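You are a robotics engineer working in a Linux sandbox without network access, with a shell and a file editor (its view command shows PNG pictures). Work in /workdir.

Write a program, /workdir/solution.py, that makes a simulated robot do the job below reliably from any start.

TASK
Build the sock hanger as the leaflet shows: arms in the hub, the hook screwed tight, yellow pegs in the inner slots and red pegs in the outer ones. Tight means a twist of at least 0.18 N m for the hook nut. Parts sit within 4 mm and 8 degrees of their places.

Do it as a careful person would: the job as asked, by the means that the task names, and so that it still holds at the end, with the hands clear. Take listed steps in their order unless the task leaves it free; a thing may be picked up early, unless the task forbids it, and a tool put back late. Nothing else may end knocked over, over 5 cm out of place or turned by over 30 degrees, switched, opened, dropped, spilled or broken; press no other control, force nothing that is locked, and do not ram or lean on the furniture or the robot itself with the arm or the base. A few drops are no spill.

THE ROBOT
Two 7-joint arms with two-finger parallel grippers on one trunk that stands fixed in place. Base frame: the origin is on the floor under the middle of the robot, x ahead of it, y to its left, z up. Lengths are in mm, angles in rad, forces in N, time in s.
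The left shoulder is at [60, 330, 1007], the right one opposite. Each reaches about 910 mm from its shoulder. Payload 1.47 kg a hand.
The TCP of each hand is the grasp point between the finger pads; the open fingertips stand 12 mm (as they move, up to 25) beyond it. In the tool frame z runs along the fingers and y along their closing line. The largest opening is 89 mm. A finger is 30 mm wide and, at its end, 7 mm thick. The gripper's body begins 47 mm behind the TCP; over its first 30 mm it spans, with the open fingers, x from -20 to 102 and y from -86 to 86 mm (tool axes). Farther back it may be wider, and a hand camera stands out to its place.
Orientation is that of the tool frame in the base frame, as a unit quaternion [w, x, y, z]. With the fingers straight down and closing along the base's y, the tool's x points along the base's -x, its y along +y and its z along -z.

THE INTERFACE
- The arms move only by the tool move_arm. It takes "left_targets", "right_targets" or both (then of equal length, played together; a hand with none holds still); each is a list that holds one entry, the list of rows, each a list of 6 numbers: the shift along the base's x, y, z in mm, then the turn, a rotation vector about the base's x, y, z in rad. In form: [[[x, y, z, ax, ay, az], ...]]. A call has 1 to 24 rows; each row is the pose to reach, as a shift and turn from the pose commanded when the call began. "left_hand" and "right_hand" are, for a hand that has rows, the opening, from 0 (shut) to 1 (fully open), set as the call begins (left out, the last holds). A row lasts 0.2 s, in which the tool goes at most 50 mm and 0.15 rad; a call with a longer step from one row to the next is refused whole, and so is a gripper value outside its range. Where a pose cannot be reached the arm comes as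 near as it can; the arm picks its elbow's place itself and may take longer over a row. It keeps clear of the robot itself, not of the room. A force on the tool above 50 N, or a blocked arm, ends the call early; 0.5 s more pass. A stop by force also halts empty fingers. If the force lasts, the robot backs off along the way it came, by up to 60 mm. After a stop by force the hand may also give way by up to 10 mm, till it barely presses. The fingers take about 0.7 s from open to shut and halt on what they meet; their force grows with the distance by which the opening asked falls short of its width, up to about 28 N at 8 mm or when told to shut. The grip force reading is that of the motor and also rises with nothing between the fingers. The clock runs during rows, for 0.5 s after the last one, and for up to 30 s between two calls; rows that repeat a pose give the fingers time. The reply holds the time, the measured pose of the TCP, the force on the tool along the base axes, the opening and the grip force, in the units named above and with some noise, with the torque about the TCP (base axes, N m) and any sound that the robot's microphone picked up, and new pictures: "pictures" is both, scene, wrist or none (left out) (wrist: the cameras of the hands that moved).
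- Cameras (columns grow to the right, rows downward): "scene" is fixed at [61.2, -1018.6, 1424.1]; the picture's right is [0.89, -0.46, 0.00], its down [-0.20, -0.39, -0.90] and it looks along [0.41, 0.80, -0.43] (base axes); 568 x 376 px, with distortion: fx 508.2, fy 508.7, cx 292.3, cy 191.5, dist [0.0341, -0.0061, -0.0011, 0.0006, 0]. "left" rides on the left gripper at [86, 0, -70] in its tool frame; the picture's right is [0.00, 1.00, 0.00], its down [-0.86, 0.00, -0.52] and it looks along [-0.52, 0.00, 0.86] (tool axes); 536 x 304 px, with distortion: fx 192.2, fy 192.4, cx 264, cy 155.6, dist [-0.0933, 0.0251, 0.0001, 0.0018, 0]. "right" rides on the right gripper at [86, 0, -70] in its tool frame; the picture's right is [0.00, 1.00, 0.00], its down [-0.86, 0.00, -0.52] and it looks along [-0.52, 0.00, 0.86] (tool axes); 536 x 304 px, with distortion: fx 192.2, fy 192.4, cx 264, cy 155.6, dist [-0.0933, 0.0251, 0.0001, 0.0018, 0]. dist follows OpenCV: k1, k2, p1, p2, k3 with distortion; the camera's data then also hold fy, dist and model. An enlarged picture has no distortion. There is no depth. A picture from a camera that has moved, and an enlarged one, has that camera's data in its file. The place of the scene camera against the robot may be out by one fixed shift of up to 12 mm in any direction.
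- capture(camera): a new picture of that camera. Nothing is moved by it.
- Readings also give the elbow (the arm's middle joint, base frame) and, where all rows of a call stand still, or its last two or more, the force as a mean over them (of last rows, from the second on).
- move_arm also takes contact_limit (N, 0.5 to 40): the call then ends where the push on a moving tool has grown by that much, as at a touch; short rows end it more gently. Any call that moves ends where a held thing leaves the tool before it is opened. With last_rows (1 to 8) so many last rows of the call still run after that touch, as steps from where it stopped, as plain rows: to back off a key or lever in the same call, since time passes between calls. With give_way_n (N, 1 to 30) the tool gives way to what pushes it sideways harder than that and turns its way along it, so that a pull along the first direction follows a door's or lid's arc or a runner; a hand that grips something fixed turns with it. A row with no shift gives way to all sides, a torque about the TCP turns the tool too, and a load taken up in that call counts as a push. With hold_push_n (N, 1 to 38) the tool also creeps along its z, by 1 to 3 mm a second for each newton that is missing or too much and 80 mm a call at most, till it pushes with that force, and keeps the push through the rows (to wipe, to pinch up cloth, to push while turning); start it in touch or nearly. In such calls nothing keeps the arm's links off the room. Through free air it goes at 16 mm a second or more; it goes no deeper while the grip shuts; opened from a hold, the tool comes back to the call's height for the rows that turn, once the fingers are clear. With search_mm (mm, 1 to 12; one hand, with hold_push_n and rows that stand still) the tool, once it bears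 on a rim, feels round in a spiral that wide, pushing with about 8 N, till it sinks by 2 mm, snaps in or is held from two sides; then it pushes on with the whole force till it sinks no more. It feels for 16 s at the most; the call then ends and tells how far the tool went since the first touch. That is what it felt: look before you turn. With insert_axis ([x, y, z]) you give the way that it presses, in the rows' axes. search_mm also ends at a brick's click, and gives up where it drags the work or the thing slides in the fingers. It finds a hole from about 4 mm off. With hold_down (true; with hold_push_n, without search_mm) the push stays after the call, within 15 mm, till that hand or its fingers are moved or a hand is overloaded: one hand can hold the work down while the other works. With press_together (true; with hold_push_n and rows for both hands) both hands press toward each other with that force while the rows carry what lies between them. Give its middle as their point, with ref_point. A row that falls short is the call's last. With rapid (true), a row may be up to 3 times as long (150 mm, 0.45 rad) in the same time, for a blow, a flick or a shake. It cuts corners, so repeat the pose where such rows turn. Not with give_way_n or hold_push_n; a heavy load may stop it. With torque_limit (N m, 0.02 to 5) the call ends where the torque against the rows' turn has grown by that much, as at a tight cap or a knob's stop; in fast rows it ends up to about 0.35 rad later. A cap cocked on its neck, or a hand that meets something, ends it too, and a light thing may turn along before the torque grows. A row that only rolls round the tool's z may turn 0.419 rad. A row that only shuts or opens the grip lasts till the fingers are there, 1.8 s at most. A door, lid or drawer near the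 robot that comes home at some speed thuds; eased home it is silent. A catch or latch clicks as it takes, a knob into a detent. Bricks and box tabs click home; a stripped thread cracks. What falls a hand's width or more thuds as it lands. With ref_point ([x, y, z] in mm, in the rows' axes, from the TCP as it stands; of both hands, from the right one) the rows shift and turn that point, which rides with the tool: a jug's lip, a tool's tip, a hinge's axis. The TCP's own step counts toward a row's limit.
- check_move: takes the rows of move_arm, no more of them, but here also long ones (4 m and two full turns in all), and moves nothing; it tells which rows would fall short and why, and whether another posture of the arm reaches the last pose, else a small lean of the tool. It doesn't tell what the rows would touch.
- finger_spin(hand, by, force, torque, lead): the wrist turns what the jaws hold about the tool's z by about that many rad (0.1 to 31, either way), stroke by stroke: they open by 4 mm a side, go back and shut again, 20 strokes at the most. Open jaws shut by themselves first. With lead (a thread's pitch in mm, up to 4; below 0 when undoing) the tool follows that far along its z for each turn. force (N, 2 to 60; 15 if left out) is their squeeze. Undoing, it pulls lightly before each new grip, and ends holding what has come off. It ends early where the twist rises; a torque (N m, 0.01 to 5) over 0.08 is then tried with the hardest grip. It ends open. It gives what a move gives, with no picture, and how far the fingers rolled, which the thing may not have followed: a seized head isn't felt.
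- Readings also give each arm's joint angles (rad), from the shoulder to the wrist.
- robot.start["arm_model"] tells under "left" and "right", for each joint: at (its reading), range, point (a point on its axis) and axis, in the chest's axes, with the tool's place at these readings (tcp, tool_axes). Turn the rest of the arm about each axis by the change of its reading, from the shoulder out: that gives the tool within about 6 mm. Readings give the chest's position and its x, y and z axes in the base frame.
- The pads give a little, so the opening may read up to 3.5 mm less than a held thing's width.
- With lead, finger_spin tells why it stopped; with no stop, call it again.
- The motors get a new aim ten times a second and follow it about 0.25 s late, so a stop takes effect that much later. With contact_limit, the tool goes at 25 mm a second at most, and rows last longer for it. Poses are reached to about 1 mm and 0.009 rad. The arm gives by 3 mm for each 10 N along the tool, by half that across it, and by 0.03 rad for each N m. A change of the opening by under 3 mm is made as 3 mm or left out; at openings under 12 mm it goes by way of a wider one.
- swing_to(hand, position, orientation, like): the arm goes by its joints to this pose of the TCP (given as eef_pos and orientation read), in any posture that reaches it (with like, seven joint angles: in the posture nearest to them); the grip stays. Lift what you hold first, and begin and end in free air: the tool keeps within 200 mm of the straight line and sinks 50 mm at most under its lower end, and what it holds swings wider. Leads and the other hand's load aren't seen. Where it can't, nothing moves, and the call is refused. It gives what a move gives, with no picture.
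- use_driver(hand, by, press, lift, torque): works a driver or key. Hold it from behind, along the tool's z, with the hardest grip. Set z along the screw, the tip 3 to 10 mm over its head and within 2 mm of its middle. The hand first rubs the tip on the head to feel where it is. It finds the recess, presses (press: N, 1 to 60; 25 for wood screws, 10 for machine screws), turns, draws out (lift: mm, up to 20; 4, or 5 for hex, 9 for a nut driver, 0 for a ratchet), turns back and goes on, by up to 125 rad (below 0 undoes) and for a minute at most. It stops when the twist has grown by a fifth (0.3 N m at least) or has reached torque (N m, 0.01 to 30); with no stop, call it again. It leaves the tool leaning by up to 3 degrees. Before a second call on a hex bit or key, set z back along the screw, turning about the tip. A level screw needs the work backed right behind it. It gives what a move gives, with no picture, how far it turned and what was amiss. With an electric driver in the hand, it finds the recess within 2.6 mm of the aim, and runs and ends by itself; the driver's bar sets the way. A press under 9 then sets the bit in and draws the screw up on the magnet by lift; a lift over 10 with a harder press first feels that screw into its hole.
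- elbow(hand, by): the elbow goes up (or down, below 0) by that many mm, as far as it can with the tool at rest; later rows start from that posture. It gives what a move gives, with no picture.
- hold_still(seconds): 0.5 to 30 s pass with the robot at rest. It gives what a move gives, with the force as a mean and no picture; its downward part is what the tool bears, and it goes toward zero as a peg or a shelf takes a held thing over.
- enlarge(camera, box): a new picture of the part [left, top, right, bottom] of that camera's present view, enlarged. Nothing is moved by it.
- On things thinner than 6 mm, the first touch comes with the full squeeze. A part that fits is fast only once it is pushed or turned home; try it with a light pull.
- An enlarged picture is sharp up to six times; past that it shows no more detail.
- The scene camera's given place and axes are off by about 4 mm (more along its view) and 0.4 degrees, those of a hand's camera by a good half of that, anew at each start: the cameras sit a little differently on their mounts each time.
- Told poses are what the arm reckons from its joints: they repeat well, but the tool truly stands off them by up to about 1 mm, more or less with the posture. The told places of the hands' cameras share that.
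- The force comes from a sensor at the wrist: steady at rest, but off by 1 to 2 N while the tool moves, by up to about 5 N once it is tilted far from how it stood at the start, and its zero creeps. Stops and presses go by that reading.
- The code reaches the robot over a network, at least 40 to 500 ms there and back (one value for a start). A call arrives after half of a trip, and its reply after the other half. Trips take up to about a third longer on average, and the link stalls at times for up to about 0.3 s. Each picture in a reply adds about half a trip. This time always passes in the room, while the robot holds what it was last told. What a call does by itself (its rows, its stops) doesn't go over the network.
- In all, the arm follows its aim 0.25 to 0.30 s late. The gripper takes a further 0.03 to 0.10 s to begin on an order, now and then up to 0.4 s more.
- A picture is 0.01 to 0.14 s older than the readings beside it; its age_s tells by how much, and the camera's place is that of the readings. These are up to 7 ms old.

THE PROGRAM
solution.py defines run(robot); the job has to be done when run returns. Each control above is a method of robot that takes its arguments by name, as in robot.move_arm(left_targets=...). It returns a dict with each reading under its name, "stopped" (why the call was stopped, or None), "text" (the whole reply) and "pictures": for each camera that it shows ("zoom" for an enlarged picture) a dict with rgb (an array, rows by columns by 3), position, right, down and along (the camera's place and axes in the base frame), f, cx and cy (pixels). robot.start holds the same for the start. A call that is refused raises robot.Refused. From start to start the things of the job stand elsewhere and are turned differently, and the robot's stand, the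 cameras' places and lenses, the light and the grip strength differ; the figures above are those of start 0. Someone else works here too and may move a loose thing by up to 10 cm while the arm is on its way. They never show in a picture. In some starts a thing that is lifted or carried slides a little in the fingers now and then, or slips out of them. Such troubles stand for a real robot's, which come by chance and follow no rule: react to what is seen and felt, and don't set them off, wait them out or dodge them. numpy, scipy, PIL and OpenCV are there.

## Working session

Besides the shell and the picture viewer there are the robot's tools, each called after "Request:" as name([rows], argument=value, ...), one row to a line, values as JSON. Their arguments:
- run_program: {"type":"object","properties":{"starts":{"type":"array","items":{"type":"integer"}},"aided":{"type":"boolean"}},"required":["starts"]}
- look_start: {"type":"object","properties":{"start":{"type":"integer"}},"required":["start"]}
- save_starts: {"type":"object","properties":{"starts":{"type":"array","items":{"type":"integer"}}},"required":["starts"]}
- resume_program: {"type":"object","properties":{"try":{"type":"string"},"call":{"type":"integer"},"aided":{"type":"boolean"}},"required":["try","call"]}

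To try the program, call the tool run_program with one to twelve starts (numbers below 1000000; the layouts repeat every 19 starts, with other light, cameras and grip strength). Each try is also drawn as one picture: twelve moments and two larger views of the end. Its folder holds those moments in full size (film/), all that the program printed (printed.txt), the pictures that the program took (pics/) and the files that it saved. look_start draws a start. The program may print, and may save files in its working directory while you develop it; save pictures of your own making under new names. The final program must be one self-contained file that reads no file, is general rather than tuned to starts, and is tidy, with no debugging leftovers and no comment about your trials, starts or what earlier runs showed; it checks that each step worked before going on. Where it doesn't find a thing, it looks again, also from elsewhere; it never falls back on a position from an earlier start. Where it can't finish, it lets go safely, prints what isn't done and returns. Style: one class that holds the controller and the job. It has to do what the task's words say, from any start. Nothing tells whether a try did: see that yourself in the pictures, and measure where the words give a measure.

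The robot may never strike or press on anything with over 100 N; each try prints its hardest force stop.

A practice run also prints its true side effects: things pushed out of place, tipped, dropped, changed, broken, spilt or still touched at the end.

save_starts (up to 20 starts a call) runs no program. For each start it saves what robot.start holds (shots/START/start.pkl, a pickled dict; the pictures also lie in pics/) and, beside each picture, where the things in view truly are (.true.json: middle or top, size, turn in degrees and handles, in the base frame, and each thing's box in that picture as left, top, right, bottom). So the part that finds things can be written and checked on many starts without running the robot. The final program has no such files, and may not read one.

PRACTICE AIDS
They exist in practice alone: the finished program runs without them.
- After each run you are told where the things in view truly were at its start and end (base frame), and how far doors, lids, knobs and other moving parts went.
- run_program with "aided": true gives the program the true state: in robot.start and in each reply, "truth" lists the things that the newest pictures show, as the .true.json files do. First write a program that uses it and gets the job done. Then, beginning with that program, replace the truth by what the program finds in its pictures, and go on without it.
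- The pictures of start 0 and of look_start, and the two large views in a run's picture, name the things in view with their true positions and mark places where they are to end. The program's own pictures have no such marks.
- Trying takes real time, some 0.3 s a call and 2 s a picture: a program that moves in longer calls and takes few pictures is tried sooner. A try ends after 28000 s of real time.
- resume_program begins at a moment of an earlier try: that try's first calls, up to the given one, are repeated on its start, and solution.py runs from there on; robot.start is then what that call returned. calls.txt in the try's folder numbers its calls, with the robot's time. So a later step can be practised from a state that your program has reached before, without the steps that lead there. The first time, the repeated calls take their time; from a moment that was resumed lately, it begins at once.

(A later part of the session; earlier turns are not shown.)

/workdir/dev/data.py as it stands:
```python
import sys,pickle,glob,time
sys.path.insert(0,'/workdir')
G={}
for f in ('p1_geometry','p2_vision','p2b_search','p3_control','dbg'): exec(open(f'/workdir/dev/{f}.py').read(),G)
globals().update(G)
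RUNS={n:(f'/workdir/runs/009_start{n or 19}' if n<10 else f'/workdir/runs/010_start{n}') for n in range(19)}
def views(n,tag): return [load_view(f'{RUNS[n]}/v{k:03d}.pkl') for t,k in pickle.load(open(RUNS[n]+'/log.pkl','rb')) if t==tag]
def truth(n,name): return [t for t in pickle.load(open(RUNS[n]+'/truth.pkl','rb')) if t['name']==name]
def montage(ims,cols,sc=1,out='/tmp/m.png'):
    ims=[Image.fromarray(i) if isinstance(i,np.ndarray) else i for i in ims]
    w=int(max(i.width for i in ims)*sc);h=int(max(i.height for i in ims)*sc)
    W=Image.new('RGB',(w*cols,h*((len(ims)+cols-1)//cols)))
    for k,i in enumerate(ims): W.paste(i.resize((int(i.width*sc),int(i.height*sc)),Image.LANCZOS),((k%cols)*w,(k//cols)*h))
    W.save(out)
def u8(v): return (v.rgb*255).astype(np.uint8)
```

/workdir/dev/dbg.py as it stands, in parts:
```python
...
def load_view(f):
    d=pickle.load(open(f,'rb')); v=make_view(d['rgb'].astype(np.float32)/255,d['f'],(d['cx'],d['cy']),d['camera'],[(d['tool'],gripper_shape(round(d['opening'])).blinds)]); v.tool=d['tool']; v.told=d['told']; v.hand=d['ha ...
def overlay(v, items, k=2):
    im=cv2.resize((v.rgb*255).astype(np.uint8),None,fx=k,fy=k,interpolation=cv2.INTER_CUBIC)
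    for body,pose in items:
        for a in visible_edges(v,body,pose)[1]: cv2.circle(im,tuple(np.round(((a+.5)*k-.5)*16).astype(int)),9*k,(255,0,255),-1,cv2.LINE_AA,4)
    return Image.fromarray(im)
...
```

```bash
cd /workdir/runs/011_start1 && cat log.txt | cut -c1-230; cd /workdir; python - <<'E'
import glob
from PIL import Image
fs=sorted(glob.glob('/workdir/runs/011_start1/o*.png')); print([f[-8:] for f in fs])
E
```

```text
hub first [500.09 297.14 844.79] [27.27 -0.09  0.17] 0.7996672061045503
skip 0 0.7 the left hand has no free way
calib left [500.12 297.04 844.  ] [27.42 -0.04  0.  ] 0.7889730981221906 trim [-0.52  0.18  1.01] [-0.05  0.2   0.1 ]
   single [-0.12 -0.02 -0.11] 0.7994693802371345
   single [0.2  0.15 0.17] 0.8779027651885283
   single [-0.16  0.26 -0.03] 0.8701544078370931
   single [-0.05  0.17 -0.5 ] 0.8889724749334337
   single [ 0.1  -0.15 -0.08] 0.8667381737440546
   single [0.08 0.03 0.06] 0.8591289282328484
SAVED calib calls 23 clock 41.6
inspect [373.67 625.03 767.51] [-94.45   0.19  -1.16] 0.7980976632123619
arm 0 seat 0 strain 0.09651106489064332
pre [ 0.03 -0.02 -0.21 -0.   -0.01 -0.  ] 0.8241507526207347
down [370.7 583.2 792.4] [  85.54   -0.38 -179.26] F [-0.1, -0.3, 0.2] T [0.03, 0.0, 0.0] w 40.3 0.0 stop stopped in row 4 (left hand): the force on the tool changed by as much as was asked; the commanded pose now lies on the row'
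grip [370.6 583.  792.5] [  85.54   -0.38 -179.26] F [-0.1, -0.4, 0.1] T [0.04, -0.01, 0.0] w 0.0 20.9 stop None | 
lifted [370.1 583.1 852.8] [  85.54   -0.54 -179.25] F [0.0, -0.2, 0.0] T [0.04, 0.0, 0.0] w 0.0 21.2 stop None | 
held [ 0.3  -0.33  0.25  0.   -0.01 -0.  ] 0.13484896642553335 52
held [-1.15 -0.17 -0.42  0.   -0.01 -0.  ] 0.11169074268708169 52
hub [ 0.08 -0.01 -0.16 -0.    0.   -0.  ] 0.8534391560446077 223
over [548.2 322.1 880.9] [-152.93   -1.08 -179.91] F [0.1, -0.2, -0.1] T [0.02, 0.0, 0.02] w 0.0 21.2 stop None | 
z19 [548.  322.  876.7] [-152.93   -1.19 -179.93] F [0.0, -0.3, -0.2] T [0.03, 0.0, 0.0] w 0.0 20.8 stop None | 
z16 [548.1 322.1 873.8] [-152.93   -1.19 -179.93] F [0.0, -0.4, 0.0] T [0.05, 0.0, 0.0] w 0.0 20.9 stop None | 
z12 [547.8 321.9 869.1] [-152.93   -1.19 -179.93] F [0.0, -0.4, 0.0] T [0.05, 0.02, 0.0] w 0.0 20.5 stop None | 
z8 [547.9 321.8 866.1] [-152.93   -1.19 -179.93] F [0.0, -0.2, 0.1] T [0.03, 0.0, 0.01] w 0.0 20.3 stop None | 
z4 [548.5 321.8 862.1] [-152.93   -1.08 -179.91] F [0.1, -0.3, -0.1] T [0.05, 0.02, -0.01] w 0.0 20.6 stop None | 
z2 [548.7 322.  860.1] [-152.93   -1.19 -179.93] F [0.1, -0.3, 0.1] T [0.05, 0.01, 0.01] w 0.0 20.9 stop None | 
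z0 [547.8 321.6 858.2] [-152.93   -1.08 -179.91] F [0.2, -0.2, 0.0] T [0.02, 0.02, 0.0] w 0.0 21.1 stop None | 
z-1 [548.  321.6 857. ] [-152.93   -1.19 -179.93] F [0.0, -0.3, 0.0] T [0.04, 0.0, 0.01] w 0.0 20.6 stop None | 
z-2 [547.9 321.5 856. ] [-152.93   -1.19 -179.93] F [0.0, -0.1, -0.1] T [0.01, 0.0, 0.02] w 0.0 20.6 stop None | 
clock: 89.5
left_eef_pos: [547.9, 321.5, 856.0]
left_orientation: [-0.01, -0.234, 0.972, -0.003]
left_contact_force: [0.0, -0.1, -0.1]
left_mean force: [0.14, -0.2, -0.07]
left_wrist_torque: [0.01, 0.0, 0.02]
left_gripper_width: 0.0
left_grip_force: 20.6
left_joint angles: [0.005, 0.213, 0.009, 2.112, 0.012, 0.833, -2.665]
left_elbow: [172.9, 329.1, 1281.9]
right_eef_pos: [289.9, -499.9, 1099.8]
right_orientation: [0.0, 0.955, -0.295, 0.0]
right_contact_force: [0.1, 0.3, -0.1]
right_mean force: [0.03, 0.22, -0.01]
right_wrist_torque: [-0.04, 0.01, 0.01]
right_gripper_width: 88.7
right_grip_force: 0.0
right_joint angles: [-0.627, -0.642, -0.007, 2.225, -0.003, 1.56, -0.03]
right_elbow: [-48.1, -252.0, 1273.2]
left joints allow a turn about the tool's z of: [0.349, -6.283]
chest position: [-0.0, -0.1, 1007.3]
chest axes: [[1.0, 0.0, 0.0], [0.0, 1.0, 0.0], [0.0, 0.0, 1.0]]
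after hub [499.97 296.96 843.73] [27.42 -0.05 -0.03] 0.8162090545562287 arm [-0.93 -0.13  2.89] [ 0.35  1.81 -1.89] 0.2324147446655186
inspect [406.19 596.88 767.1 ] [-88.46   0.11  -0.32] 0.8597663983564858
arm 1 seat 1 strain 0.09726853412375636
pre [ 0.23 -0.37 -0.17 -0.   -0.   -0.  ] 0.8490104473471434
down [408.2 554.7 784.2] [  91.62   -0.17 -179.68] F [0.4, -0.1, 0.2] T [0.01, 0.05, 0.01] w 40.0 0.0 stop stopped in row 7 (left hand): the force on the tool changed by as much as was asked; the commanded pose now lies on the row
grip [407.9 554.6 784.9] [  91.46   -0.17 -179.68] F [-0.2, -0.7, 2.1] T [0.01, 0.02, 0.01] w 22.0 27.9 stop None | 
lifted [408.1 554.7 844. ] [  91.62   -0.17 -179.68] F [0.0, -0.3, -0.2] T [0.04, 0.0, 0.01] w 22.0 28.1 stop None | 
held [-0.36  0.33  3.53 -0.   -0.    0.  ] 0.808042382093819 128
held [-0.43 -0.01  0.8  -0.   -0.01 -0.  ] 0.7642025580329388 126
hub [ 0.25  0.07  0.17 -0.   -0.    0.  ] 0.7941534730710986 181
over [475.9 344.9 885.7] [ -62.52   -0.77 -179.94] F [0.1, -0.2, -0.2] T [0.02, -0.01, 0.01] w 22.0 28.0 stop None | 
z19 [475.5 345.  882. ] [ -62.52   -0.71 -179.84] F [0.0, -0.2, -0.2] T [0.01, -0.01, 0.02] w 22.0 27.5 stop None | 
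z16 [475.6 345.2 878.4] [ -62.52   -0.71 -179.84] F [0.0, 0.2, -0.2] T [0.01, 0.03, 0.01] w 22.0 27.7 stop None | 
z12 [475.9 344.9 874.1] [ -62.52   -0.77 -179.94] F [0.1, -0.3, -0.2] T [0.02, 0.02, 0.01] w 22.0 28.1 stop None | 
z8 [475.9 345.1 871.1] [ -62.52   -0.71 -179.84] F [0.1, -0.2, 0.0] T [0.02, 0.02, 0.01] w 22.0 27.3 stop None | 
z4 [475.3 344.9 866.4] [ -62.52   -0.77 -179.94] F [0.0, -0.3, -0.2] T [0.02, 0.0, 0.01] w 22.0 28.3 stop None | 
z2 [475.6 344.6 864.3] [ -62.52   -0.77 -179.94] F [0.1, -0.2, -0.2] T [0.01, 0.01, 0.02] w 22.0 27.8 stop None | 
z0 [475.8 344.8 862.3] [ -62.52   -0.71 -179.84] F [-0.1, -0.2, -0.3] T [0.03, -0.01, 0.01] w 22.0 27.9 stop None | 
z-1 [476.1 344.8 861.9] [ -62.52   -0.8  -179.78] F [0.3, -0.2, 1.0] T [0.01, -0.04, 0.02] w 22.0 28.2 stop None | 
z-2 [476.  344.9 861.8] [ -62.52   -0.8  -179.78] F [-0.5, -0.2, 2.6] T [0.0, -0.03, 0.0] w 22.0 28.0 stop None | 
clock: 139.9
left_eef_pos: [476.0, 344.9, 861.8]
left_orientation: [0.002, 0.855, -0.519, 0.007]
left_contact_force: [-0.5, -0.2, 2.6]
left_mean force: [-0.46, -0.14, 2.4]
left_wrist_torque: [0.0, -0.03, 0.0]
left_gripper_width: 22.0
left_grip_force: 28.0
left_joint angles: [-0.049, -0.026, 0.009, 2.402, 0.017, 0.757, -1.143]
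left_elbow: [105.1, 332.0, 1301.0]
right_eef_pos: [289.8, -499.9, 1099.8]
right_orientation: [0.0, 0.955, -0.295, 0.0]
right_contact_force: [-0.2, 0.1, 0.0]
right_mean force: [-0.13, 0.28, 0.05]
right_wrist_torque: [0.0, -0.03, 0.01]
right_gripper_width: 88.7
right_grip_force: 0.1
right_joint angles: [-0.625, -0.642, -0.007, 2.225, -0.003, 1.56, -0.03]
right_elbow: [-48.1, -252.0, 1273.2]
left joints allow a turn about the tool's z of: [1.92, -4.189]
chest position: [-0.1, -0.1, 1007.3]
chest axes: [[1.0, 0.0, 0.0001], [0.0, 1.0, 0.0], [-0.0001, 0.0, 1.0]]
after hub [501.04 296.14 844.1 ] [27.55 -0.07 -0.02] 0.8517387969814233 arm [ 1.47 -0.18 -2.15] [-0.03  1.3   0.3 ] 0.7967078350016688
inspect [513.14 621.7  769.2 ] [-103.87    4.76   -0.42] 0.825346556870023
arm 2 seat 2 strain 0.04325299775049782
pre [ 0.22 -0.44 -0.51 -0.    0.   -0.  ] 0.8664418890648532
down [503.  579.1 780.5] [  76.25   -4.85 -179.58] F [0.1, -0.3, 0.1] T [0.02, 0.03, 0.02] w 40.3 0.1 stop None | 
grip [503.  579.2 780.6] [  76.25   -4.85 -179.58] F [0.0, -0.3, 0.1] T [0.03, 0.04, 0.01] w 22.0 27.5 stop None | 
lifted [503.1 579.2 840.4] [  76.25   -4.85 -179.58] F [0.1, -0.3, -0.3] T [0.06, 0.03, 0.0] w 22.0 28.0 stop None | 
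held [-0.03  0.33  0.9  -0.   -0.01  0.  ] 0.8094717815464423 128
held [-0.02 -0.03  0.29 -0.   -0.01 -0.  ] 0.7369593155781509 128
hub [ 0.05 -0.33 -0.1   0.   -0.   -0.  ] 0.7853289492333237 161
over [452.8 270.4 882.4] [  27.54   -0.72 -179.47] F [0.1, -0.4, -0.3] T [0.05, 0.0, 0.01] w 22.0 28.3 stop None | 
z19 [452.8 270.7 878. ] [  27.54   -0.72 -179.47] F [0.0, -0.2, -0.1] T [0.02, 0.0, 0.0] w 22.0 27.7 stop None | 
z16 [452.7 270.7 875.4] [  27.54   -0.72 -179.47] F [-0.1, -0.5, -0.1] T [0.04, 0.02, 0.0] w 22.0 28.3 stop None | 
z12 [453.1 270.4 871.9] [  27.54   -0.72 -179.47] F [0.2, -0.2, -0.2] T [0.02, 0.04, 0.01] w 22.0 27.7 stop None | 
z8 [452.3 270.5 867.5] [  27.54   -0.72 -179.47] F [0.2, -0.2, -0.2] T [0.03, 0.02, 0.01] w 22.0 27.8 stop None | 
z4 [452.7 270.5 863.2] [  27.54   -0.72 -179.47] F [0.0, -0.3, 0.0] T [0.04, -0.02, 0.01] w 22.0 27.7 stop None | 
z2 [452.6 270.5 862.1] [  27.54   -0.72 -179.47] F [0.1, -0.3, -0.1] T [0.04, 0.01, 0.0] w 22.0 27.8 stop None | 
z0 [452.7 270.5 860.2] [  27.54   -0.72 -179.47] F [0.1, -0.6, -0.2] T [0.08, 0.01, 0.01] w 22.0 28.3 stop None | 
z-1 [452.4 270.3 859.2] [  27.54   -0.72 -179.47] F [-0.1, -0.4, -0.2] T [0.06, -0.01, 0.01] w 22.0 27.8 stop None | 
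z-2 [452.7 270.3 859.1] [  27.65   -0.92 -179.64] F [0.2, -0.4, 2.1] T [0.07, -0.07, 0.01] w 22.0 27.5 stop None | 
clock: 189.1
left_eef_pos: [452.7, 270.3, 859.1]
left_orientation: [-0.005, 0.971, 0.239, 0.007]
left_contact_force: [0.2, -0.4, 2.1]
left_mean force: [-0.07, -0.42, 1.98]
left_wrist_torque: [0.07, -0.07, 0.01]
left_gripper_width: 22.0
left_grip_force: 27.5
left_joint angles: [0.129, -0.079, 0.028, 2.471, -0.019, 0.742, 0.653]
left_elbow: [89.0, 324.8, 1303.1]
right_eef_pos: [289.8, -499.9, 1099.8]
right_orientation: [0.0, 0.955, -0.295, 0.0]
right_contact_force: [0.0, 0.3, -0.3]
right_mean force: [0.05, 0.29, -0.16]
right_wrist_torque: [-0.04, 0.0, 0.02]
right_gripper_width: 88.7
right_grip_force: 0.0
right_joint angles: [-0.625, -0.642, -0.007, 2.225, -0.003, 1.56, -0.03]
right_elbow: [-48.2, -251.9, 1273.0]
left joints allow a turn about the tool's z of: [3.665, -2.443]
chest position: [-0.0, -0.1, 1007.3]
chest axes: [[1.0, 0.0, 0.0], [0.0, 1.0, 0.0], [0.0, 0.0, 1.0]]
after hub [501.68 296.07 843.92] [27.52 -0.06  0.  ] 0.8133762233471005 arm [ 1.38 -0.01 -2.24] [-0.13  0.86  0.05] 0.7940212751946922
inspect [550.44 551.73 770.33] [-33.7    9.06  -0.18] 0.856843339299922
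arm 3 seat 3 strain 0.0
['o007.png', 'o008.png', 'o009.png', 'o010.png', 'o011.png', 'o012.png', 'o013.png', 'o014.png', 'o015.png', 'o016.png', 'o017.png', 'o018.png', 'o019.png', 'o020.png', 'o021.png', 'o022.png', 'o023.png', 'o024.png', 'o025.png', 'o026.png', 'o027.png', 'o028.png', 'o029.png']
```

```bash
cd /workdir/dev && cat > om.py <<'E'
import sys
from data import *
d=sys.argv[1]; cols=int(sys.argv[2]); sc=float(sys.argv[3]); ims=[]
import os
for k in sys.argv[4:]:
    f=f'/workdir/runs/{d}/o{int(k):03d}.png'
    if os.path.exists(f): ims.append(Image.open(f))
    else:
        v=load_view(f'/workdir/runs/{d}/v{int(k):03d}.pkl'); ims.append(overlay(v,[]))
montage(ims,cols,sc)
E
python om.py 011_start1 2 0.7 9 16 17 18 19 20; grep -n "stop" ../runs/011_start1/calls.txt | head
```

```text
(no output)
```

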